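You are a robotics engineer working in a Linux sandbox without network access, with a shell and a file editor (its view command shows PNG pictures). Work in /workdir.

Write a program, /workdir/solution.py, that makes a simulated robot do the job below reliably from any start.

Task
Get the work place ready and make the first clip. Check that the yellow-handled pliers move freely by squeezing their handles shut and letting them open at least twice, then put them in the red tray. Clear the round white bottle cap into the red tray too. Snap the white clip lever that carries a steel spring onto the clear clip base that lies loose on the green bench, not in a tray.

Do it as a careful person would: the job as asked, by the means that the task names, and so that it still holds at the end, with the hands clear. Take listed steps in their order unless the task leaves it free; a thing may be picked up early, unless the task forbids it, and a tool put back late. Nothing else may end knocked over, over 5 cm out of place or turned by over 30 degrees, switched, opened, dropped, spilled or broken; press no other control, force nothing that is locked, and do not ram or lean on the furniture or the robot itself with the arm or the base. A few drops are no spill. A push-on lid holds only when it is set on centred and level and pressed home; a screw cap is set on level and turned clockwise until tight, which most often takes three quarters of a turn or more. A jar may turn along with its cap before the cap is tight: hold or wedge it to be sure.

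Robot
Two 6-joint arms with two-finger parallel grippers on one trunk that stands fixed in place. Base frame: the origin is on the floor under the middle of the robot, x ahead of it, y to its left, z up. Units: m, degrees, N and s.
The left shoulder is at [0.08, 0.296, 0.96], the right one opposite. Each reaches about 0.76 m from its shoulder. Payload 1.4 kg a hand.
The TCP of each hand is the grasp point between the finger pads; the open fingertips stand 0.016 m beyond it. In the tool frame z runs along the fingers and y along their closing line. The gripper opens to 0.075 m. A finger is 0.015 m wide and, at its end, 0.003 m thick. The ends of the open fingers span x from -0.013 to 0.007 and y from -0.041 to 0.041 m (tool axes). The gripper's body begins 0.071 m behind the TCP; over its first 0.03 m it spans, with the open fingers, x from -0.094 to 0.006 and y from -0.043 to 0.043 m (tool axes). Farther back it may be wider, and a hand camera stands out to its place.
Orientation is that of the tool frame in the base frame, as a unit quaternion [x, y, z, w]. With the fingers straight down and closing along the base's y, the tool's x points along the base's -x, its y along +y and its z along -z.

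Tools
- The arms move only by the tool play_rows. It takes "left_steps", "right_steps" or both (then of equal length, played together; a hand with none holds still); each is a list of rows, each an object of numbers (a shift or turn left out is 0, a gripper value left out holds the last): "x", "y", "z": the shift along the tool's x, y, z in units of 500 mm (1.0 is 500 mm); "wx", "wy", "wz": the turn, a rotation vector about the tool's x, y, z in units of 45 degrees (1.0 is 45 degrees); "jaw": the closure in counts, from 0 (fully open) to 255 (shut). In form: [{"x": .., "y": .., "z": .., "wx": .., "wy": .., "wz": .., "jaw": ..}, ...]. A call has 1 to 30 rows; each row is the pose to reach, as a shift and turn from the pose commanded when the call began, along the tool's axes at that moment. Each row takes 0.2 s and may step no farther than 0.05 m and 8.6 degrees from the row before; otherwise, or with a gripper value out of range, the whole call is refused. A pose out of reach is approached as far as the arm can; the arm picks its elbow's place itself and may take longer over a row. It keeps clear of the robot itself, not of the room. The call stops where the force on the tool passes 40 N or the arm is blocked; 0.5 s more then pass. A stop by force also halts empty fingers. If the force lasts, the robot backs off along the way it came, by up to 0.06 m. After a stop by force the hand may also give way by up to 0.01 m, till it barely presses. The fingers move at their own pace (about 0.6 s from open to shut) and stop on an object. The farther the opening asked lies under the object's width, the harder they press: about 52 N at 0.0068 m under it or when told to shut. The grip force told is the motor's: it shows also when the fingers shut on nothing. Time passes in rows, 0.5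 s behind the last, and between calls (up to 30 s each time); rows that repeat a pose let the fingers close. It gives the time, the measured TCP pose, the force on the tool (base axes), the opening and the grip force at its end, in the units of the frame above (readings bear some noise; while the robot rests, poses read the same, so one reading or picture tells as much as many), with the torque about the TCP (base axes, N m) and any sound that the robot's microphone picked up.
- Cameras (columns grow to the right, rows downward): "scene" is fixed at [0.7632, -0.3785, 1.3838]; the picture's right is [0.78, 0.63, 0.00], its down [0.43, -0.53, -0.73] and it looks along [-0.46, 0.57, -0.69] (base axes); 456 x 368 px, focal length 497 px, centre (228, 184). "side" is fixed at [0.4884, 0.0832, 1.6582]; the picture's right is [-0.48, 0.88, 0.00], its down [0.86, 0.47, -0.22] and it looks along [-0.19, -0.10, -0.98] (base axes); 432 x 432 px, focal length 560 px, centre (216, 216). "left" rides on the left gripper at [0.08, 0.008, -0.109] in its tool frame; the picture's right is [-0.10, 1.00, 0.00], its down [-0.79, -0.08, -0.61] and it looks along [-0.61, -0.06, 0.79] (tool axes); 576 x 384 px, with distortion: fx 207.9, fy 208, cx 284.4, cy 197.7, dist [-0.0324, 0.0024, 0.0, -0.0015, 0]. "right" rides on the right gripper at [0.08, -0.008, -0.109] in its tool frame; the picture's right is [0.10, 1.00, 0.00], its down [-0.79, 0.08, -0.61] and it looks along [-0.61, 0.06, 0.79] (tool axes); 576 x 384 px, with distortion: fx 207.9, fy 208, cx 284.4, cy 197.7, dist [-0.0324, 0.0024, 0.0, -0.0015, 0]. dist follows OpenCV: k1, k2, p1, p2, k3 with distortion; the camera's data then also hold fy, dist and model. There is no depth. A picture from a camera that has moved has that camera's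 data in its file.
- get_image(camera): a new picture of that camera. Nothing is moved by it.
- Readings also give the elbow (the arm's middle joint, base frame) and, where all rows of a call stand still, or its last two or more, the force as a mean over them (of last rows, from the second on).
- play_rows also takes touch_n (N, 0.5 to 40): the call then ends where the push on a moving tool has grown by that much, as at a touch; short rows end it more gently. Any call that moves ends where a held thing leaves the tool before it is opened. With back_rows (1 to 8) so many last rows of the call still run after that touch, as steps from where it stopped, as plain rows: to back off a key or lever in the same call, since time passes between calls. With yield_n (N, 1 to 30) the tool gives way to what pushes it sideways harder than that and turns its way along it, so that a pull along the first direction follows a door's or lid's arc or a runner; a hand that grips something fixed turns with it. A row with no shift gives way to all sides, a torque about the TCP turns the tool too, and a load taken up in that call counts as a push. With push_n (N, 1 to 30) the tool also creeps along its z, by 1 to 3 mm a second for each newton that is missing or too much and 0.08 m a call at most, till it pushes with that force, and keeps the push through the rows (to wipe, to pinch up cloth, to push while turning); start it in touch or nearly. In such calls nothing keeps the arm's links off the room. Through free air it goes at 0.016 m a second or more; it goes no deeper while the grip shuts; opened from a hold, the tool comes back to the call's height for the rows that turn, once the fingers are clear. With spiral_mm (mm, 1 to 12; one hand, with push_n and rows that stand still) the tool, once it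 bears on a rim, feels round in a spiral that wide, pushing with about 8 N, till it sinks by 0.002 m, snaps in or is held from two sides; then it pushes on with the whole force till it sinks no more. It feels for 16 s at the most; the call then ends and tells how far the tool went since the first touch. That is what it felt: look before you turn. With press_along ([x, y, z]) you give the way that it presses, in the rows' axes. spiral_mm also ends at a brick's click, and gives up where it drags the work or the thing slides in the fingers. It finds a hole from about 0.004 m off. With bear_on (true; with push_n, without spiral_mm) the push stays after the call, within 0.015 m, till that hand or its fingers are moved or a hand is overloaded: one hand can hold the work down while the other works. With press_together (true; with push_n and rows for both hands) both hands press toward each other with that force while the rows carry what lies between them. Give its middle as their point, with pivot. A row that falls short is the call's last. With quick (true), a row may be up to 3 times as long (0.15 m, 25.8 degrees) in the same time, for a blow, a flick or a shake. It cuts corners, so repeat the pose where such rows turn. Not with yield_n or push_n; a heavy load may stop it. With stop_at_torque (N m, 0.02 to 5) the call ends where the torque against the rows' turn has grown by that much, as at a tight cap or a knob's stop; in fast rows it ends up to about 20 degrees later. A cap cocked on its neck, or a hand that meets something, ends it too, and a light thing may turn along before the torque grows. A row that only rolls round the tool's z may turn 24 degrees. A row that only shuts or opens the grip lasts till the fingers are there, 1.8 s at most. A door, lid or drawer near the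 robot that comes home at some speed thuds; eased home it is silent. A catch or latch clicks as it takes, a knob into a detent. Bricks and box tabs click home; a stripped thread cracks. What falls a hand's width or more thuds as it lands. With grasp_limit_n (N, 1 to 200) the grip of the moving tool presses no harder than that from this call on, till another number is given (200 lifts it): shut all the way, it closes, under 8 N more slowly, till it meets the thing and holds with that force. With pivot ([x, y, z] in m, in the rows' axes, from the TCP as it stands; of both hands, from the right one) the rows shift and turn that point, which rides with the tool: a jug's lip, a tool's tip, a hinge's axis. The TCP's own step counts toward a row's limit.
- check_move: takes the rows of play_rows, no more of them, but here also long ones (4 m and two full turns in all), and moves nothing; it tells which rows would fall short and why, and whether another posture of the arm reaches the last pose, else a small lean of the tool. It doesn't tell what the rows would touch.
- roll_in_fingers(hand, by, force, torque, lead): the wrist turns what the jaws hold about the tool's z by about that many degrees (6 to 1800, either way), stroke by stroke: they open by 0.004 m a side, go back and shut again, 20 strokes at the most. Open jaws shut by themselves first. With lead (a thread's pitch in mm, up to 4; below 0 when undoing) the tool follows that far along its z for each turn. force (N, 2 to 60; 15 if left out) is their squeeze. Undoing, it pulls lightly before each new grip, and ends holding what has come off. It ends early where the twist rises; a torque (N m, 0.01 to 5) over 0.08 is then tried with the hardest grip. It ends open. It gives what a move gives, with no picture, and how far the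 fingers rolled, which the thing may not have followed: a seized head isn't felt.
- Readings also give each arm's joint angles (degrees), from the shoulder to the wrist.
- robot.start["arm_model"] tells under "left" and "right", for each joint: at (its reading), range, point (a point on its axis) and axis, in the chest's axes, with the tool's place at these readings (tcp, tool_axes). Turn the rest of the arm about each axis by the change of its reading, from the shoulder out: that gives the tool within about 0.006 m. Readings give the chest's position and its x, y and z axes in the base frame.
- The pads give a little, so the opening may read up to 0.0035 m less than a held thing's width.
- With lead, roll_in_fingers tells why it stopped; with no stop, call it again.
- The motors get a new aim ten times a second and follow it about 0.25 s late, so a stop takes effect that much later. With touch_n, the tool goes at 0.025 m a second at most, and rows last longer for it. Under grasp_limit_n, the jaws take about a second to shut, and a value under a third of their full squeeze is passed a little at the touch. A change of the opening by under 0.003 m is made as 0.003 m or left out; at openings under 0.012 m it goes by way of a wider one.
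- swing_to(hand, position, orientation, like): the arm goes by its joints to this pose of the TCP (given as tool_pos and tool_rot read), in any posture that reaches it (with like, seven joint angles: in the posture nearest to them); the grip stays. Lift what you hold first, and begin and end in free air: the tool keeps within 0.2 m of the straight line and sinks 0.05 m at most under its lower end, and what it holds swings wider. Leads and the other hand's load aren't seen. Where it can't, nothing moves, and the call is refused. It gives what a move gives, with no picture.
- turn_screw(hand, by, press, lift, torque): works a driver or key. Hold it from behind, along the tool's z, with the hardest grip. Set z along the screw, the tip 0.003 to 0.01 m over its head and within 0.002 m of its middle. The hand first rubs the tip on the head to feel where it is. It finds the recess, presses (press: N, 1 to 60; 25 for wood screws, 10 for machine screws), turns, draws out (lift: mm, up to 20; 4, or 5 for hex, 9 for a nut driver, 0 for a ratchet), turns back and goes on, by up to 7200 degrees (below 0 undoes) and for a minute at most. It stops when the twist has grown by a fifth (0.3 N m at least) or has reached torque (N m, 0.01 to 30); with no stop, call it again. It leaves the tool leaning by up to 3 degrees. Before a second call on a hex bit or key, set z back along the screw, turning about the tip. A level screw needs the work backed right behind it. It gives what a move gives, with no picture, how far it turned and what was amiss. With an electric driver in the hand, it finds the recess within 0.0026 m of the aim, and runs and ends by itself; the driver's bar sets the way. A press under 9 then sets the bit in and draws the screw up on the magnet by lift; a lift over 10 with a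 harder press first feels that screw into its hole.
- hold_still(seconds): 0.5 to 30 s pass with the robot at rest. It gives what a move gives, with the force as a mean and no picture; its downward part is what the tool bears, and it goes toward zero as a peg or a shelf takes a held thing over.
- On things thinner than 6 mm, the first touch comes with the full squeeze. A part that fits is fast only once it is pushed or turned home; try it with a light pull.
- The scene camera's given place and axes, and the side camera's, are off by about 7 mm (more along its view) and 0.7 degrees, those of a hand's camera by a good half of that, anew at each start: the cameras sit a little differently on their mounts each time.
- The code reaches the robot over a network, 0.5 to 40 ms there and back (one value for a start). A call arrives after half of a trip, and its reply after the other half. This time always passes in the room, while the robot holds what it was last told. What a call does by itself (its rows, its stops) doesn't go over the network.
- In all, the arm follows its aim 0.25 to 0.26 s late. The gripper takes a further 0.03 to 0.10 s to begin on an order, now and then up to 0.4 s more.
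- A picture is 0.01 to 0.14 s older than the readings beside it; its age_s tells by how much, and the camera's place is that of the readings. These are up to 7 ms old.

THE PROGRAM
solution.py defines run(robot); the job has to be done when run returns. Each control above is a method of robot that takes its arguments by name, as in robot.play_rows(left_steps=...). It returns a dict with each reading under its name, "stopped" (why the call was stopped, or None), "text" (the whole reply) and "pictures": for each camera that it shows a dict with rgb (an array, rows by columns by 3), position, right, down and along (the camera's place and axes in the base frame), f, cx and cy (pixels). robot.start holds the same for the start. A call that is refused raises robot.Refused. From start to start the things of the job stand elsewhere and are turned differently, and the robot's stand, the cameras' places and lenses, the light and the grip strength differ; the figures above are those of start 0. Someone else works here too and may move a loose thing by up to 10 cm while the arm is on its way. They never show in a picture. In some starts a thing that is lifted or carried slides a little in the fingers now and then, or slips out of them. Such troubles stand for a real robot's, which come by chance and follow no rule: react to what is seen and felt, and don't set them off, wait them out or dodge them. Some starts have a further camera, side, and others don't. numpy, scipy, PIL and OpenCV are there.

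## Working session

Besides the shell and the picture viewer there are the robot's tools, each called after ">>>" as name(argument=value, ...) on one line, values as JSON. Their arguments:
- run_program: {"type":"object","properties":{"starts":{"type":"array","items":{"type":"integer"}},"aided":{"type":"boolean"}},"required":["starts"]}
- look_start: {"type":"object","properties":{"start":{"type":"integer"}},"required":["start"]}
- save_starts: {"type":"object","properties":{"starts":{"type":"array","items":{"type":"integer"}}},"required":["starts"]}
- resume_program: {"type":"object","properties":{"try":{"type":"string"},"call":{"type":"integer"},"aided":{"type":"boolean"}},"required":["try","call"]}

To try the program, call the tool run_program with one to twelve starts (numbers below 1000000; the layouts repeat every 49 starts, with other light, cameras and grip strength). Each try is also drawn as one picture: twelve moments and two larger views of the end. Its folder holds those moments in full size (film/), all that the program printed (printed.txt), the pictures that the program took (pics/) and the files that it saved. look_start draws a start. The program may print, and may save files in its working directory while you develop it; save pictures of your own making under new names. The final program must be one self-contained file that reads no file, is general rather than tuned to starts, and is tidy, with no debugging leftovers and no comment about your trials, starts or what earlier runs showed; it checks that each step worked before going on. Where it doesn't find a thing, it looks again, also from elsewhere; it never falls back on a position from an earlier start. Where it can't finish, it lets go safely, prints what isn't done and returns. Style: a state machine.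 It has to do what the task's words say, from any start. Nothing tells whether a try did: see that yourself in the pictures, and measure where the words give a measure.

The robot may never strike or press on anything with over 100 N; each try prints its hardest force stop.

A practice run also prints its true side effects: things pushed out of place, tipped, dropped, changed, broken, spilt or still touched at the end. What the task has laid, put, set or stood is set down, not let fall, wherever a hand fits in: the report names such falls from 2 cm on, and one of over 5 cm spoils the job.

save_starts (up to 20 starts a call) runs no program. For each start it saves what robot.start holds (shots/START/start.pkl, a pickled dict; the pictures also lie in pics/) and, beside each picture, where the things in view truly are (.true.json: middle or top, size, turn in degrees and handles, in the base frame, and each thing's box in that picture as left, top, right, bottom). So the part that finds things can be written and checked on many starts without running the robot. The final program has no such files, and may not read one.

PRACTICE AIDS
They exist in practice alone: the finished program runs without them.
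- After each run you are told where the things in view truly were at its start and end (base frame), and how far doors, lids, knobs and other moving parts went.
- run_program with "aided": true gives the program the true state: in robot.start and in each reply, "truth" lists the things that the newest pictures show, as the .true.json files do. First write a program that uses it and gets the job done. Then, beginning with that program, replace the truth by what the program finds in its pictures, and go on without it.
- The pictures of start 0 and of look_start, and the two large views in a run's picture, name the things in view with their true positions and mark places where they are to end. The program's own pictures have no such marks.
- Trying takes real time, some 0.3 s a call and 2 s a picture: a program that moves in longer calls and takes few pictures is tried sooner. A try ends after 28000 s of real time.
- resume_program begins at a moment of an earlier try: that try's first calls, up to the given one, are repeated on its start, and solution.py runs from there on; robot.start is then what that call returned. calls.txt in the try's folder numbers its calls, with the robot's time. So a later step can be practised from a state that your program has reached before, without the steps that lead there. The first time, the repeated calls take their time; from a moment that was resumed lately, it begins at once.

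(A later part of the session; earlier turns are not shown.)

```bash
cd /workdir && cat src/h_job.py
```

```text
# ---------------------------------------------------------------- the skills

PARKED = np.array([0, -10, 80, 75, 0, 0.0])
LOOKOUTS = np.array([[-32, 33, 80, 57, 0, -25.0], [-20, 33, 85, 60, 0, 70.0]])
MIRROR = {"left": np.ones(6), "right": np.array([-1, 1, 1, 1, -1, -1.0])}
LOOK_HEIGHT = 0.09


class Worker:
    """Looks round, takes things and sets them down. One arm works while the other is parked."""

    def __init__(self, robot):
        self.estimate = Estimate()
        self.arms = {hand: Arm(hand, robot, self.estimate) for hand in HANDS}
        self.eyes = Eyes(robot, self.estimate, self.arms)
        self.room = self.planner = self.attempt = None

    def rise(self, arm, height=0.14):
        arm.glide(arm.tool.raised(max(0.0, BENCH_Z + height - arm.tool(FINGERTIP)[2])))

    def park(self, arm):
        if np.abs(arm.joints - PARKED).max() > 3:
            self.rise(arm)
            arm.follow([PARKED])

    def use(self, hand):
        for other in HANDS:
            if other != hand:
                self.park(self.arms[other])
        return self.arms[hand]

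    def fixed_views(self):
        return (self.eyes.view(camera) for camera in self.eyes.fixed)

    def hand_views(self):
        """Pictures from high up, from two places for each empty hand."""
        for hand in () if any(arm.load for arm in self.arms.values()) else HANDS:
            arm = self.use(hand)
            self.rise(arm)
            for joints in LOOKOUTS:
                arm.follow([joints * MIRROR[hand]], gap=FULL_GAP)
                yield self.eyes.view(hand)

    def parked_views(self):
        for arm in self.arms.values():
            self.park(arm)
        yield from self.fixed_views()

    def find(self, *kinds):
        """Look for one thing in any of its forms, with one camera after the other; returns the form seen."""
        for kind in kinds:
            self.estimate.forget(kind)
        for view in chain(self.hand_views(), self.parked_views()):
            seen = self.eyes.scan(view, kinds)
            for kind in kinds:
                if kind in seen:
                    return kind
        raise Setback(f"no camera shows the {kinds[0].name}")

    def need(self, *kinds):
        for kind in kinds:
            if not self.estimate.knows(kind):
                self.find(kind)

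    def travel(self, arm, goal, **options):
        """Go to a tool pose, no higher than it takes to stay clear of everything."""
        first, last = arm.joints, self.estimate.joints_for(arm.hand, goal)
        count = int(np.abs(last - first).max() / 6) + 2
        shares = np.linspace(0, 1, count)
        poses = [self.estimate.tool(arm.hand, first + share * (last - first)) for share in shares]
        ends = np.interp(shares, (0, 1), (arm.tool(FINGERTIP)[2], goal(FINGERTIP)[2]))
        points = hand_points(options.get("gap", arm.gap))
        if arm.load:
            points = np.vstack([points, arm.held(arm.load.shape.points)])
        for height in BENCH_Z + np.arange(0.02, 0.17, 0.01):
            route = [pose.raised(max(height, end) - pose(FINGERTIP)[2]) for pose, end in zip(poses, ends)]
            if all(min(self.room.clearance(pose(points), [])) > 0.012 for pose in route):
                break
        level = [self.estimate.joints_for(arm.hand, pose) for pose in route[1:]]
        arm.follow(arm.line(arm.tool, route[0]) + level + arm.line(route[-1], goal), pace=0.025, **options)

    def reach(self, kind, option):
        """Bring the fingers down to a thing, looking at it on the way, and feel for the height."""
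        arm, grasp, planned = self.use(option.hand), option.grasp, self.estimate.place(kind)

        def tool(height):
            place = self.estimate.place(kind)
            return (place if kind.period else Pose(place.pos, planned.rot)).raised(height) @ grasp.tool

        self.attempt = arm.hand, tool(0)
        self.travel(arm, tool(LOOK_HEIGHT), gap=FULL_GAP)
        self.eyes.watch(arm.hand, kind, has_to_show=True)
        for height in (0.04, 0.016):
            arm.glide(tool(height), gap=grasp.opening)
            self.eyes.watch(arm.hand, kind)
        arm.settle(tool(0.014)(FINGERTIP), (0.001, 0.002))
        floor = tool(-grasp.rise)(FINGERTIP)[2]
        if not arm.lower_onto(floor) or arm.tool(FINGERTIP)[2] > floor + 0.008:
            raise Setback(f"the fingers did not get down to the {kind.name}")
        self.estimate.take_height(arm.hand, lambda: arm.tool(FINGERTIP)[2:] - floor + 0.9 * MM, 0.4 * MM)
        arm.dip(-grasp.rise - 0.001)
        for _ in range(2):
            self.eyes.watch(arm.hand, kind, alone=True)
            arm.settle(tool(0)(FINGERTIP), (0.8 * MM, 0.5 * MM))
        return arm

    def take(self, kind, option):
        arm, grasp = self.reach(kind, option), option.grasp
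        held = arm.tool.inv() @ self.estimate.place(kind)
        arm.grip(0, rows=5, grasp_limit_n=4)
        arm.grip(0, grasp_limit_n=grasp.force)
        self.estimate.forget(kind)
        if not grasp.widths[0] < arm.gap < grasp.widths[1]:
            raise Setback(f"the fingers missed the {kind.name}")
        arm.load, arm.held = kind, Pose(held.pos * [1, 0, 1], grasp.tool.inv().rot) @ kind.rest
        arm.glide(arm.tool.raised(0.018), spacing=0.005)
        return arm

    def release(self, arm, opening):
        arm.play([arm.joints])
        arm.load = None
        arm.grip(opening, rows=3)
        arm.glide(arm.tool.raised(0.045), spacing=0.008)

    def set_down(self, arm, goal, opening, form, landmark=None):
        """Lower the held thing till it is borne, and let go. `goal` is its pose, from the landmark if there is one."""
        def pose():
            return self.estimate.place(landmark) @ goal if landmark else goal

        def tool(height):
            return pose().raised(height) @ form.rest @ arm.held.inv()

        self.travel(arm, tool(0.045))
        if landmark:
            if not set(self.eyes.scan(self.eyes.view(arm.hand))) & {landmark, *STOWED.values()}:
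                self.eyes.lose(landmark)
            arm.glide(tool(0.028))
            arm.settle(tool(0.028)(FINGERTIP), (0.001, 0.002))
        arm.glide(tool(0.007), spacing=0.005)
        arm.settle(tool(0.006)(FINGERTIP), (0.0015, 0.002), tries=5)
        floor = tool(0)(FINGERTIP)[2]
        if not arm.lower_onto(floor) or arm.tool(FINGERTIP)[2] > floor + 0.012:
            raise Setback(f"the {form.name} did not come to rest at the right height")
        self.estimate.expect(form, pose(), 0.008)
        self.release(arm, opening)

    def confirm(self, arm, form):
        """Look at a thing that has just been let go."""
        self.rise(arm, LOOK_HEIGHT + 0.02)
        arm.grip(FULL_GAP)
        if form not in self.eyes.scan(self.eyes.view(arm.hand), [form]):
            self.eyes.lose(form)

    def carry(self, kind, option, form, landmark=None):
        goal = self.estimate.place(landmark).inv() @ option.goal if landmark else option.goal
        arm = self.take(kind, option)
        self.set_down(arm, goal @ kind.rest @ form.rest.inv(), option.grasp.letting_go, form, landmark)
        self.confirm(arm, form)

    def choose(self, kind, options):
        """The easiest option; where none is easy, the thing is first brought to a better spot."""
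        for move in range(3):
            best = self.planner.best_at(kind, self.estimate.place(kind), options)
            if best.ease >= EASY or move == 2:
                break
            relay = self.planner.relay(kind, options)
            if relay.ease <= best.ease + 2 * bool(best.hand):
                break
            self.carry(kind, relay, kind)
        if not best.hand:
            raise Setback(f"the {kind.name} cannot be reached")
        return best

    def put_aside(self, arm):
        """Set what the hand holds down on the nearest free spot of the bench."""
        kind, grasp = arm.load, Grasp(arm.load.rest @ arm.held.inv(), arm.gap / MM + 12)
        below = arm.tool(arm.held.pos)
        goals = [(PLENTY - 50 * np.hypot(*(spot.pos - below)[:2]), spot) for _, spot in self.room.spots(kind)]
        for option in self.planner.carrying(kind, goals, [Option(PLENTY, arm.hand, grasp)]):
            return self.set_down(arm, option.goal, grasp.letting_go, kind)
        self.let_go(arm)

    def let_go(self, arm):
        """Lower what the hand holds onto whatever is under it."""
        arm.lower_onto(BENCH_Z + 0.04, beyond=0.055)
        self.release(arm, arm.gap + 0.008)

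    def free_hands(self):
        """Set down what a hand still holds, open it and lift it clear."""
        for arm in self.arms.values():
            for kind in (TRAY, BASE):
                if arm.load and arm.load is not kind and not self.estimate.knows(kind):
                    self.rise(arm, 0.045)
                    any(kind in self.eyes.scan(self.eyes.view(name), [kind]) for name in [arm.hand, *self.eyes.fixed])
            if arm.load:
                self.put_aside(arm)
            elif arm.tool(FINGERTIP)[2] < BENCH_Z + 0.04:
                self.release(arm, min(arm.gap + 0.01, FULL_GAP))


# ---------------------------------------------------------------- the job

class State(Enum):
    SURVEY = "finding the things"
    CHECK_PLIERS = "checking the pliers"
    STOW_PLIERS = "putting the pliers in the tray"
    STOW_CAP = "putting the cap in the tray"
    MAKE_CLIP = "snapping the lever onto the base"
    WITHDRAW = "taking the hands away"
    END = "end"


class Job(Worker):
    """The state machine. A state that meets a setback is entered again, with free hands and after a new look."""

    TRIES = 7

    def __init__(self, robot):
        super().__init__(robot)
        self.robot, self.snapped = robot, False
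        self.machine = {  # state: its action, the next state, and the next state when it has to be given up
            State.SURVEY: (self.survey, State.CHECK_PLIERS, State.WITHDRAW),
            State.CHECK_PLIERS: (self.check_pliers, State.STOW_PLIERS, State.STOW_PLIERS),
            State.STOW_PLIERS: (lambda: self.stow(PLIERS), State.STOW_CAP, State.STOW_CAP),
            State.STOW_CAP: (lambda: self.stow(CAP), State.MAKE_CLIP, State.MAKE_CLIP),
            State.MAKE_CLIP: (self.make_clip, State.WITHDRAW, State.WITHDRAW),
            State.WITHDRAW: (self.withdraw, State.END, State.END)}

    def run(self):
        state, setbacks, done = State.SURVEY, Counter(), set()
        while state is not State.END:
            action, following, instead = self.machine[state]
            try:
                if state is not State.WITHDRAW or not setbacks[state]:
                    self.free_hands()
                action()
                done.add(state)
                state = following
            except (Setback, self.robot.Refused) as setback:
                print(f"Setback in {state.value}: {setback}")
                self.estimate.unsettle()
                if self.attempt:
                    self.planner.failures.append(self.attempt)
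                    self.attempt = None
                setbacks[state] += 1
                if setbacks[state] == self.TRIES:
                    state = instead
        undone = [state.value for state in self.machine if state not in done]
        print("Not done: " + "; ".join(undone) if undone else "The job is done.")

    def survey(self):
        views = []
        for view in chain(self.fixed_views(), self.hand_views()):
            self.eyes.scan(view, [kind for kind in KINDS if not self.estimate.knows(kind)])
            views.append(view)
        self.room = Room(self.estimate, views)
        self.planner = Planner(self.estimate, self.room)

    def check_pliers(self):
        self.need(PLIERS)
        option = self.choose(PLIERS, free_choice(SQUEEZING))
        arm, (least, most) = self.reach(PLIERS, option), option.grasp.widths
        for _ in range(3):
            shut = arm.grip(0, rows=7, grasp_limit_n=option.grasp.force)
            arm.grip(FULL_GAP, rows=4)
            if not least < shut < most:
                raise Setback("the pliers' handles did not shut")
        self.release(arm, FULL_GAP)
        self.estimate.expect(PLIERS, self.estimate.place(PLIERS), 0.008)
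        self.confirm(arm, PLIERS)

    def stow(self, kind):
        stowed = STOWED[kind]
        self.need(TRAY)
        if not self.estimate.knows(kind) and self.find(kind, stowed) is stowed:
            return
        goals = self.planner.pliers_goals() if kind is PLIERS else self.planner.cap_goals()
        option = self.choose(kind, self.planner.carrying(kind, goals, free_choice(CARRYING[kind])))
        self.carry(kind, option, stowed, landmark=TRAY)

    def make_clip(self):
        if self.snapped:
            return
        self.need(LEVER, BASE)
        option = self.choose(LEVER, free_choice([LEVER_GRASP]))
        self.choose(BASE, [Option(PLENTY, option.hand, SEAT_GRASP)])
        arm = self.take(LEVER, option)
        seating = Seating(arm, self.eyes)
        self.attempt = arm.hand, seating.tool_for((0, 0, 0))
        self.travel(arm, seating.tool_for(BEHIND).raised(0.01))
        self.snapped = seating.run()
        floor = arm.tool(FINGERTIP)[2]
        if not seating.base_comes_along():
            self.snapped = False
            raise Setback("the lever did not snap onto the base")
        arm.lower_onto(floor)
        self.release(arm, option.grasp.letting_go)

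    def withdraw(self):
        for arm in self.arms.values():
            if arm.load:
                self.let_go(arm)
            self.park(arm)


def run(robot):
    Job(robot).run()
```

```bash
cd /workdir && cat src/g_clip.py
```

```text
# ---------------------------------------------------------------- setting the lever on the base

SEATED = Pose((-2.8 * MM, 0, 4.0 * MM))
NOTCHES = np.array([-1.3 * MM, 0, 0])
ON_POSTS, HOVER = 3.9 * MM, 1.4 * MM
BEHIND = np.array([-24, 0, 11])
HELD_LEVER = lever_shape(shaded=True)

LEVER_GRASP, = grasps(-7.0, [0], [18], [0], 28, 35, (13, 19), rise=1.3)
SEAT_GRASP = Grasp(SEATED @ LEVER.rest.inv() @ LEVER_GRASP.tool, 28, approach=BEHIND, least_elbow=56)


class Odds:
    """Where the lever has to land, as sight measures it, for the posts to enter; each miss lowers the odds there."""

    LIKELIEST = np.array([-0.4, 0.0]) * MM

    def __init__(self):
        self.grid = self.LIKELIEST + 0.1 * MM * np.moveaxis(np.mgrid[-30:31, -20:21], 0, -1)
        self.odds = self.bell(self.LIKELIEST, (0.6, 0.35)) + 0.02 * self.bell(self.LIKELIEST, (1.3, 0.8))

    def bell(self, middle, spread):
        return np.exp(-0.5 * np.square((self.grid - middle) / MM / spread).sum(-1))

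    def aim(self):
        return self.grid.reshape(-1, 2)[np.argmax(ndimage.gaussian_filter(self.odds, 4))]

    def missed_at(self, landing):
        self.odds *= 1 - 0.55 * self.bell(landing, (0.4, 0.28))


class Seating:
    """Brings the held lever's two notches down over the base's two posts and presses it home.

    The notches leave half a millimetre of play and the loose base gives way to any push from the side, so the lever is
    lined up by sight just over the posts and dipped; where it lands on them, it is lifted and lined up anew."""

    def __init__(self, arm, eyes):
        self.arm, self.eyes, self.estimate, self.odds = arm, eyes, eyes.estimate, Odds()

    @property
    def notches(self):
        return self.arm.held(NOTCHES)

    def offset(self):
        """Where the lever's notches are from their seat, in the base's axes."""
        return (self.estimate.place(BASE) @ SEATED).inv()(self.arm.tool(self.notches)) - NOTCHES

    def tool_for(self, offset):
        return self.estimate.place(BASE) @ Pose(np.array(offset) * MM) @ SEATED @ self.arm.held.inv()

    def see_lever(self, view):
        """Measure where the lever sits between the fingers, whose pads set its turn."""
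        own, fingers, guess = view.from_pose(self.estimate.lens(view)), fingers_at(Pose(), view.gap), self.arm.held
        match = Match(own, fingers + [(HELD_LEVER, guess)], margin=8, window=own.pixels(guess(HELD_LEVER.points)))
        shift = match.locate(lambda x, y: fingers + [(HELD_LEVER, guess.moved((x, y, 0)))])
        if match.quality < 0.6:
            raise Setback("the lever does not sit in the fingers as it should")
        self.arm.held = guess.moved(shift)

    def base_end_from(self, place):
        """How far the base's round end, which shows beyond the lever, is from a place; None if it does not show."""
        match = Match(self.eyes.view(self.arm.hand), BASE.parts(place), margin=10)
        shift = match.locate(lambda x, y: BASE.parts(place.moved((x, y, 0))))
        return shift if match.quality > 0.6 else None

    def see_base_end(self):
        place = self.estimate.place(BASE)
        shift = self.base_end_from(place)
        if shift is None:
            self.eyes.lose(BASE)
        self.estimate.expect(BASE, place.moved(shift), 0.003)

    def stand_behind(self):
        """From behind the base both parts show whole, which gives the turn between them."""
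        arm = self.arm
        arm.glide(arm.tool.raised(max(0.0, BEHIND[2] * MM - self.offset()[2])), spacing=0.004)
        for _ in range(3):
            arm.glide(self.tool_for(BEHIND))
            self.estimate.expect(BASE, self.estimate.place(BASE), 0.008)
            self.see_lever(self.eyes.watch(arm.hand, BASE, has_to_show=True, alone=True))
            distance, angle = apart(arm.tool, self.tool_for(BEHIND))
            if distance < 0.006 and angle < 2:
                break
        arm.glide(self.tool_for((0, 0, 9)), spacing=0.005)

    def line_up(self, aim, height, within):
        """Hover so that a dip would bring the notches to the aim at the height of the posts' tops."""
        slope = self.arm.slopes(self.notches)[SHOULDER] @ self.estimate.place(BASE).rot
        for patience in np.linspace(1, 2, 12):
            self.see_base_end()
            offset = self.offset()
            miss = aim - (offset + slope / slope[2] * (ON_POSTS - offset[2]))[:2]
            rise = ON_POSTS + height - offset[2]
            if np.hypot(*miss) < within * patience and abs(rise) < 0.7 * height:
                return
            shift = np.r_[miss, 0] + slope / slope[2] * rise * (abs(rise) > 0.4 * height)
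            self.arm.nudge(0.7 * self.estimate.place(BASE).rot @ shift, self.notches)

    def rests_on_posts(self):
        self.estimate.take_height(self.arm.hand, lambda: self.offset()[2:] - ON_POSTS, 0.3 * MM)

    def feel_posts(self):
        """Rest the lever's plate on the posts, to learn their height exactly."""
        self.line_up(np.array([-3.5 * MM, 0]), 0.003, 0.001)
        for _ in range(8):
            before = self.offset()[2]
            self.arm.dip(0.004)
            if before - self.offset()[2] < 0.0006 and before < ON_POSTS + 0.004:
                self.rests_on_posts()
                return self.lift()
        raise Setback("the base's posts were not felt")

    def lift(self):
        for _ in range(5):
            rise = ON_POSTS + HOVER - self.offset()[2]
            if rise < 0.3 * HOVER:
                return
            self.arm.dip(-rise)

    def dips_in(self):
        """One try to get the posts into the notches."""
        self.line_up(self.odds.aim(), HOVER, 0.33 * MM)
        for _ in range(2):
            self.arm.dip(0.004)
        if self.offset()[2] < ON_POSTS - 1.3 * MM:
            return True
        self.rests_on_posts()
        self.see_base_end()
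        self.odds.missed_at(self.offset()[:2])
        self.lift()
        return False

    def press_home(self):
        self.arm.heard = ""
        for force in (5, 9, 13, 16, 19, 22, 26):
            if "snap" not in self.arm.heard:
                self.arm.press(force, self.notches)
        self.arm.press(1, self.notches)
        return "snap" in self.arm.heard

    def base_comes_along(self):
        """A light pull shows whether the parts have joined."""
        self.arm.glide(self.arm.tool.raised(0.009), spacing=0.003)
        shift = self.base_end_from(self.arm.tool @ self.arm.held @ SEATED.inv())
        return shift is not None and np.linalg.norm(shift) < 3 * MM

    def run(self):
        """Returns whether the snap was heard."""
        for attempt in range(10):
            self.stand_behind()
            if attempt == 0:
                self.feel_posts()
            if any(self.dips_in() for _ in range(3)):
                return self.press_home()
        raise Setback("the posts did not enter the lever's notches")
```

```bash
cd /workdir && cat src/a_kin.py src/b_fit.py
```

```text
"""Checks the pliers, clears them and the bottle cap into the red tray, and snaps the first clip together."""
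from collections import Counter, namedtuple
from copy import copy
from enum import Enum
from functools import lru_cache
from itertools import chain, product

import cv2
import numpy as np
from scipy import ndimage
from scipy.spatial import cKDTree
from scipy.spatial.transform import Rotation

MM = 1e-3
UP = np.array([0.0, 0.0, 1.0])
BENCH_Z = 0.75
HANDS = ("left", "right")


class Setback(Exception):
    """A step did not work as planned."""


# ---------------------------------------------------------------- kinematics

ARM_ROOT = {"left": np.array([0.06, 0.3, 0.9598]), "right": np.array([0.06, -0.3, 0.9598])}
SHOULDER_OUT, UPPER_ARM, WRIST_LINK = 0.02, 0.264, 0.074
FOREARM = np.array([0.245, 0.0, 0.06])
WRIST_TO_TCP = np.array([0.044, 0.0, 0.1663])
FINGERS_DOWN = np.diag([-1.0, 1.0, -1.0])
FULL_GAP = 0.075
TIP_Z = 0.016


def turn(x=0.0, y=0.0, z=0.0):
    """Rotation matrix of a rotation vector given in degrees."""
    return cv2.Rodrigues(np.radians(np.array([x, y, z], float)))[0]


def turn_of(rot):
    return Rotation.from_matrix(rot).as_rotvec(degrees=True)


def wrap(degrees):
    return (degrees + 180.0) % 360.0 - 180.0


def heading(vector):
    return np.degrees(np.arctan2(vector[1], vector[0]))


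class Pose:
    """A rigid transform; a @ b chains them, and calling one maps points."""

    def __init__(self, pos=(0.0, 0.0, 0.0), rot=None):
        self.pos = np.array(pos, float)
        self.rot = np.eye(3) if rot is None else rot

    def __matmul__(self, other):
        return Pose(self(other.pos), self.rot @ other.rot)

    def __call__(self, points):
        return np.asarray(points) @ self.rot.T + self.pos

    def inv(self):
        return Pose(-self.pos @ self.rot, self.rot.T)

    def moved(self, shift):
        return Pose(self.pos + shift, self.rot)

    def raised(self, height):
        return self.moved(height * UP)

    @property
    def yaw(self):
        return heading(self.rot[:, 0])


def apart(one, other):
    """Distance (m) and turn (degrees) between two poses."""
    return np.linalg.norm(one.pos - other.pos), np.linalg.norm(turn_of(one.rot @ other.rot.T))


def on_bench(xy, yaw=0.0):
    return Pose((xy[0], xy[1], BENCH_Z), turn(z=yaw))


def read_pose(reply, hand):
    return Pose(reply[hand + "_tool_pos"], Rotation.from_quat(reply[hand + "_tool_rot"]).as_matrix())


def forward(hand, joints):
    """Tool pose for heading, shoulder, elbow, wrist pitch, wrist side and roll (degrees)."""
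    swing, shoulder, elbow, pitch, side, roll = joints
    plane, lean = turn(z=swing), turn(y=shoulder + elbow + pitch - 180)
    wrist = (SHOULDER_OUT * np.eye(3)[0] + UPPER_ARM * turn(y=shoulder)[:, 2]
             + turn(y=shoulder + elbow - 90) @ FOREARM - WRIST_LINK * lean[:, 2])
    rot = plane @ lean @ turn(x=side) @ turn(z=roll) @ FINGERS_DOWN
    return Pose(ARM_ROOT[hand] + plane @ wrist + rot @ WRIST_TO_TCP, rot)


def inverse(hand, tool):
    """Joints for a tool pose; a pose that is too far away is pulled in toward the shoulder."""
    wrist = tool.pos - tool.rot @ WRIST_TO_TCP - ARM_ROOT[hand]
    swing = heading(wrist)
    m = turn(z=-swing) @ tool.rot @ FINGERS_DOWN
    lean, side, roll = np.arctan2(m[0, 2], m[2, 2]), np.arcsin(-m[1, 2]), np.arctan2(m[1, 0], m[1, 1])
    out = np.hypot(*wrist[:2]) - SHOULDER_OUT + WRIST_LINK * np.sin(lean)
    up = wrist[2] + WRIST_LINK * np.cos(lean)
    fore = np.linalg.norm(FOREARM)
    bend = np.arccos(np.clip((out ** 2 + up ** 2 - UPPER_ARM ** 2 - fore ** 2) / (2 * UPPER_ARM * fore), -1, 0.94))
    shoulder = np.arctan2(out, up) - np.arctan2(fore * np.sin(bend), UPPER_ARM + fore * np.cos(bend))
    elbow = bend + np.arctan2(FOREARM[2], FOREARM[0])
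    return np.r_[swing, np.degrees([shoulder, elbow, lean + np.pi - shoulder - elbow, side, roll])]


def joint_room(joints, least_elbow):
    """Degrees left before the nearest joint stop or a too straight elbow."""
    _, shoulder, elbow, pitch, side, roll = joints
    return min(118 - shoulder, (elbow - least_elbow) / 2, 134 - elbow, 88 - abs(pitch), 88 - abs(side), 118 - abs(roll))


# ---------------------------------------------------------------- pictures and shape fitting

class View:
    """One picture with its lens; `pose` is the best knowledge of where the camera stood."""

    def __init__(self, name, picture):
        self.name = name
        self.rgb = np.asarray(picture["rgb"], np.float32)
        axes = np.array([picture["right"], picture["down"], picture["along"]], float).T
        self.told = Pose(picture["position"], Rotation.from_matrix(axes).as_matrix())
        self.pose = self.told
        self.focal = np.array([picture["f"], picture.get("fy", picture["f"])], float)
        self.centre = np.array([picture["cx"], picture["cy"]], float)
        self.dist = np.array(picture.get("dist", np.zeros(5)), float)
        self.hidden = np.zeros(self.rgb.shape[:2], np.uint8)

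    def from_pose(self, pose):
        """The same picture, whole, for work in another frame."""
        other = copy(self)
        other.pose, other.hidden = pose, np.zeros_like(self.hidden)
        return other

    def without(self, parts, nearer_than=np.inf):
        """The same view with these shapes masked."""
        other = copy(self)
        other.hidden = np.zeros_like(self.hidden)
        for corners in chain.from_iterable(shape.loops(pose) for shape, pose in parts):
            if np.linalg.norm(corners.mean(0) - self.pose.pos) < nearer_than:
                cv2.fillConvexPoly(other.hidden, cv2.convexHull(np.round(self.pixels(corners)).astype(np.int32)), 1)
        other.hidden = self.hidden | cv2.dilate(other.hidden, np.ones((5, 5), np.uint8))
        return other

    def pixels(self, points, pose=None):
        pose = pose or self.pose
        local = (np.asarray(points) - pose.pos) @ pose.rot
        depth = np.maximum(local[..., 2], 1e-3)
        x, y = np.clip(local[..., 0] / depth, -2.4, 2.4), np.clip(local[..., 1] / depth, -2.4, 2.4)
        k1, k2, p1, p2, k3 = self.dist
        r2 = x * x + y * y
        gain = 1 + r2 * (k1 + r2 * (k2 + r2 * k3))
        bent = np.stack([x * gain + 2 * p1 * x * y + p2 * (r2 + 2 * x * x),
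                         y * gain + p1 * (r2 + 2 * y * y) + 2 * p2 * x * y], -1)
        return bent * self.focal + self.centre

    def sample(self, picture, points, outside=0):
        uv = self.pixels(points).astype(np.float32)
        return cv2.remap(picture, uv.reshape(len(uv), -1, 2), None, cv2.INTER_LINEAR, borderValue=outside)

    def shows(self, points):
        """Share of the points that lie in the picture and aren't hidden by the hand."""
        return 1 - self.sample(self.hidden, points, outside=1).mean()

    def onto_height(self, point, z):
        """Slide a point along its line of sight to the height z."""
        ray = np.asarray(point) - self.pose.pos
        return self.pose.pos + ray * (z - self.pose.pos[2]) / ray[..., 2:]


def mirrored(half):
    """Outline that is symmetric about x, from its y > 0 half."""
    half = np.array(half, float)
    return np.vstack([half, half[::-1] * [1, -1]])


def arc(x, y, radius, start=0.0, end=360.0, count=20):
    a = np.radians(np.linspace(start, end, count))
    return np.c_[x + radius * np.cos(a), y + radius * np.sin(a)]


def box(x0, x1, y0, y1):
    return np.array([[x0, y0], [x1, y0], [x1, y1], [x0, y1]], float)


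def rounded_box(length, width, radius):
    x, y = length / 2 - radius, width / 2 - radius
    return mirrored(np.vstack([arc(x, y, radius, 0, 90, 4), arc(-x, y, radius, 90, 180, 4)]))


def face(material, outline, z):
    """A flat patch (mm). Material 0 is a hole through which the background shows."""
    return [(material, np.c_[outline, np.full(len(outline), z)] * MM)]


def walls(material, low, z_low, high, z_high):
    low, high = face(0, low, z_low)[0][1], face(0, high, z_high)[0][1]
    return [(material, np.array([low[i - 1], low[i], high[i], high[i - 1]])) for i in range(len(low))]


def prism(side, top, outline, z_low, z_high):
    return walls(side, outline, z_low, outline, z_high) + face(top, outline, z_high)


def wire(loops, spacing):
    """Points along the edges of closed outlines."""
    points = np.vstack([np.linspace(a, b, int(np.linalg.norm(b - a) / spacing) + 2)
                        for loop in loops for a, b in zip(loop, np.roll(loop, 1, 0))])
    return points[np.unique(np.round(points / spacing), axis=0, return_index=True)[1]]


class Shape:
    """Patches painted in their order; each material's colour is learnt from the picture."""

    def __init__(self, patches):
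        self.materials = [material for material, _ in patches]
        self.points = np.vstack([corners for _, corners in patches])
        self.cuts = np.cumsum([len(corners) for _, corners in patches])[:-1]

    def loops(self, pose):
        return np.split(pose(self.points), self.cuts)


class Match:
    """Compares drawn shapes with the part of a picture round them."""

    def __init__(self, view, parts, margin=6, window=None, unshaded=False):
        self.view = view
        uv = window if window is not None else np.vstack([view.pixels(pose(s.points)) for s, pose in parts])
        size = np.array(view.rgb.shape[1::-1])
        self.low = np.clip(np.floor(uv.min(0)) - margin, 0, size - 4).astype(int)
        high = np.clip(np.ceil(uv.max(0)) + margin + 1, self.low + 4, size).astype(int)
        self.rgb = view.rgb[self.low[1]:high[1], self.low[0]:high[0]]
        if unshaded:
            self.rgb = 400 * self.rgb / (self.rgb.sum(-1, keepdims=True) + 40)
        self.open = 1 - view.hidden[self.low[1]:high[1], self.low[0]:high[0]]
        self.fine = int(np.clip(420 / max(high - self.low), 2, 8))
        self.blur = 0.6
        self.learn_background(parts)

    def cover(self, parts):
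        """Share of each pixel that each material covers."""
        rows, cols = self.rgb.shape[:2]
        canvas = np.zeros((rows * self.fine, cols * self.fine), np.uint8)
        first = 0
        for shape, pose in parts:
            uv = (self.view.pixels(pose(shape.points)) - self.low + 0.5) * self.fine - 0.5
            patches = np.split(np.round(uv * 16).astype(np.int32), shape.cuts)
            for material, corners in zip(shape.materials, patches):
                cv2.fillPoly(canvas, [corners], material and first + material, cv2.LINE_8, 4)
            first += max(shape.materials)
        layers = [cv2.resize(cv2.compare(canvas, m, cv2.CMP_EQ), (cols, rows), interpolation=cv2.INTER_AREA)
                  for m in range(1, first + 1)]
        layers = cv2.GaussianBlur(np.dstack(layers).astype(np.float32) / 255, (7, 7), self.blur)
        return layers.reshape(rows * cols, -1)

    def learn_background(self, parts, reach=2):
        rows, cols = self.rgb.shape[:2]
        inside = (self.cover(parts).sum(1) > 0.4).reshape(rows, cols).astype(np.uint8)
        near = cv2.dilate(inside, cv2.getStructuringElement(cv2.MORPH_ELLIPSE, (2 * reach + 1,) * 2))
        free = ((1 - near) * self.open).astype(np.float32)
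        total, weight = 1e-9 * self.rgb, np.full((rows, cols), 1e-9, np.float32)
        for sigma, share in ((1.5, 1.0), (4.0, 0.02), (12.0, 4e-4)):
            total = total + share * cv2.GaussianBlur(self.rgb * free[..., None], (0, 0), sigma)
            weight = weight + share * cv2.GaussianBlur(free, (0, 0), sigma)
        self.used = np.flatnonzero(cv2.dilate(near, np.ones((3, 3), np.uint8)) * self.open)
        self.background = (total / weight[..., None]).reshape(-1, 3)[self.used]
        self.seen = self.rgb.reshape(-1, 3)[self.used]
        self.slant = np.c_[self.used // cols / rows, self.used % cols / cols] - 0.5
        self.weight = np.ones(len(self.used))

    def misfit(self, parts):
        """Picture minus drawing, per pixel and colour, with the best material colours."""
        cover = self.cover(parts)[self.used].astype(float)
        filled = cover.sum(1, keepdims=True)
        basis = np.hstack([cover, filled * self.slant])
        target = self.seen - (1 - filled) * self.background
        weighted = basis.T * self.weight
        self.colours = np.linalg.solve(weighted @ basis + 1e-2 * np.eye(basis.shape[1]), weighted @ target)
        return target - basis @ self.colours

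    def refine(self, parts_at, steps, spread, rounds=10):
        """Gauss-Newton from zero over the parameters of parts_at; `spread` is their prior."""
        steps, spread = np.array(steps, float), np.array(spread, float)
        x = np.zeros(len(steps))
        for count in range(rounds):
            self.learn_background(parts_at(x), reach=3 if count < 2 else 2)
            if len(self.used) < 12:
                self.quality = 0.0
                return x
            rest = self.misfit(parts_at(x))
            size = np.linalg.norm(rest, axis=1)
            scale = max(2.5 * np.median(size), 10.0) * (3 if count < 2 else 1)
            self.weight = 1 / (1 + (size / scale) ** 2)
            rest = self.misfit(parts_at(x))
            root = np.sqrt(self.weight)[:, None] / scale
            slopes = np.array([((self.misfit(parts_at(x + d)) - self.misfit(parts_at(x - d))) * root).ravel() / 2
                               for d in np.diag(steps)]).T
            prior = steps / spread
            move = np.linalg.solve(slopes.T @ slopes + np.diag(prior ** 2),
                                   -slopes.T @ (rest * root).ravel() - prior * x / spread)
            x = x + steps * move * min(1.0, 4 / (np.abs(move).max() + 1e-9))
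            if count >= 2 and np.abs(move).max() < 0.08:
                break
        self.weight = np.ones(len(self.used))
        self.quality = 1 - (self.misfit(parts_at(x)) ** 2).sum() / (((self.seen - self.background) ** 2).sum() + 1)
        return x

    def locate(self, parts_at):
        """The shift along x and y at which the parts fit best."""
        def parts(x):
            self.blur = 0.3 + 0.25 * np.exp(x[2])
            return parts_at(x[0] * MM, x[1] * MM)

        return self.refine(parts, [0.2, 0.2, 0.3], [5, 5, 1], rounds=14) * [MM, MM, 0]

    def detail(self, values, scale):
        """Values of the used pixels, less their local mean: this takes out glare and soft shadows."""
        picture = np.zeros((self.open.size, values.shape[1] + 1), np.float32)
        picture[self.used] = np.c_[values, np.ones(len(values))]
        smooth = cv2.GaussianBlur(picture.reshape(*self.open.shape, -1), (0, 0), scale).reshape(picture.shape)[self.used]
        return values - smooth[:, :-1] / smooth[:, -1:]

    def likeness(self, parts, tint, scale):
        """Correlation of a colour measure with the drawing, whose first material has to stand out in it.
        Where little of that material shows, the quality of the fit has to do."""
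        self.learn_background(parts, reach=3)
        if len(self.used) < 12:
            return 0.0
        cover = self.cover(parts)[self.used]
        if cover[:, 0].sum() < 0.2 * cover.sum():
            return self.quality
        first, rest, seen = self.detail(np.c_[cover[:, 0], cover[:, 1:].sum(1), tint(self.seen)], scale).T
        levels = np.linalg.lstsq(np.c_[first, rest], seen, rcond=None)[0]
        drawn = levels[0] * first + np.clip(levels[1], 0, levels[0]) * rest
        return np.sign(levels[0]) * np.cov(drawn, seen)[0, 1] / np.sqrt((drawn.var() + 1e-3) * (seen.var() + 40))
```

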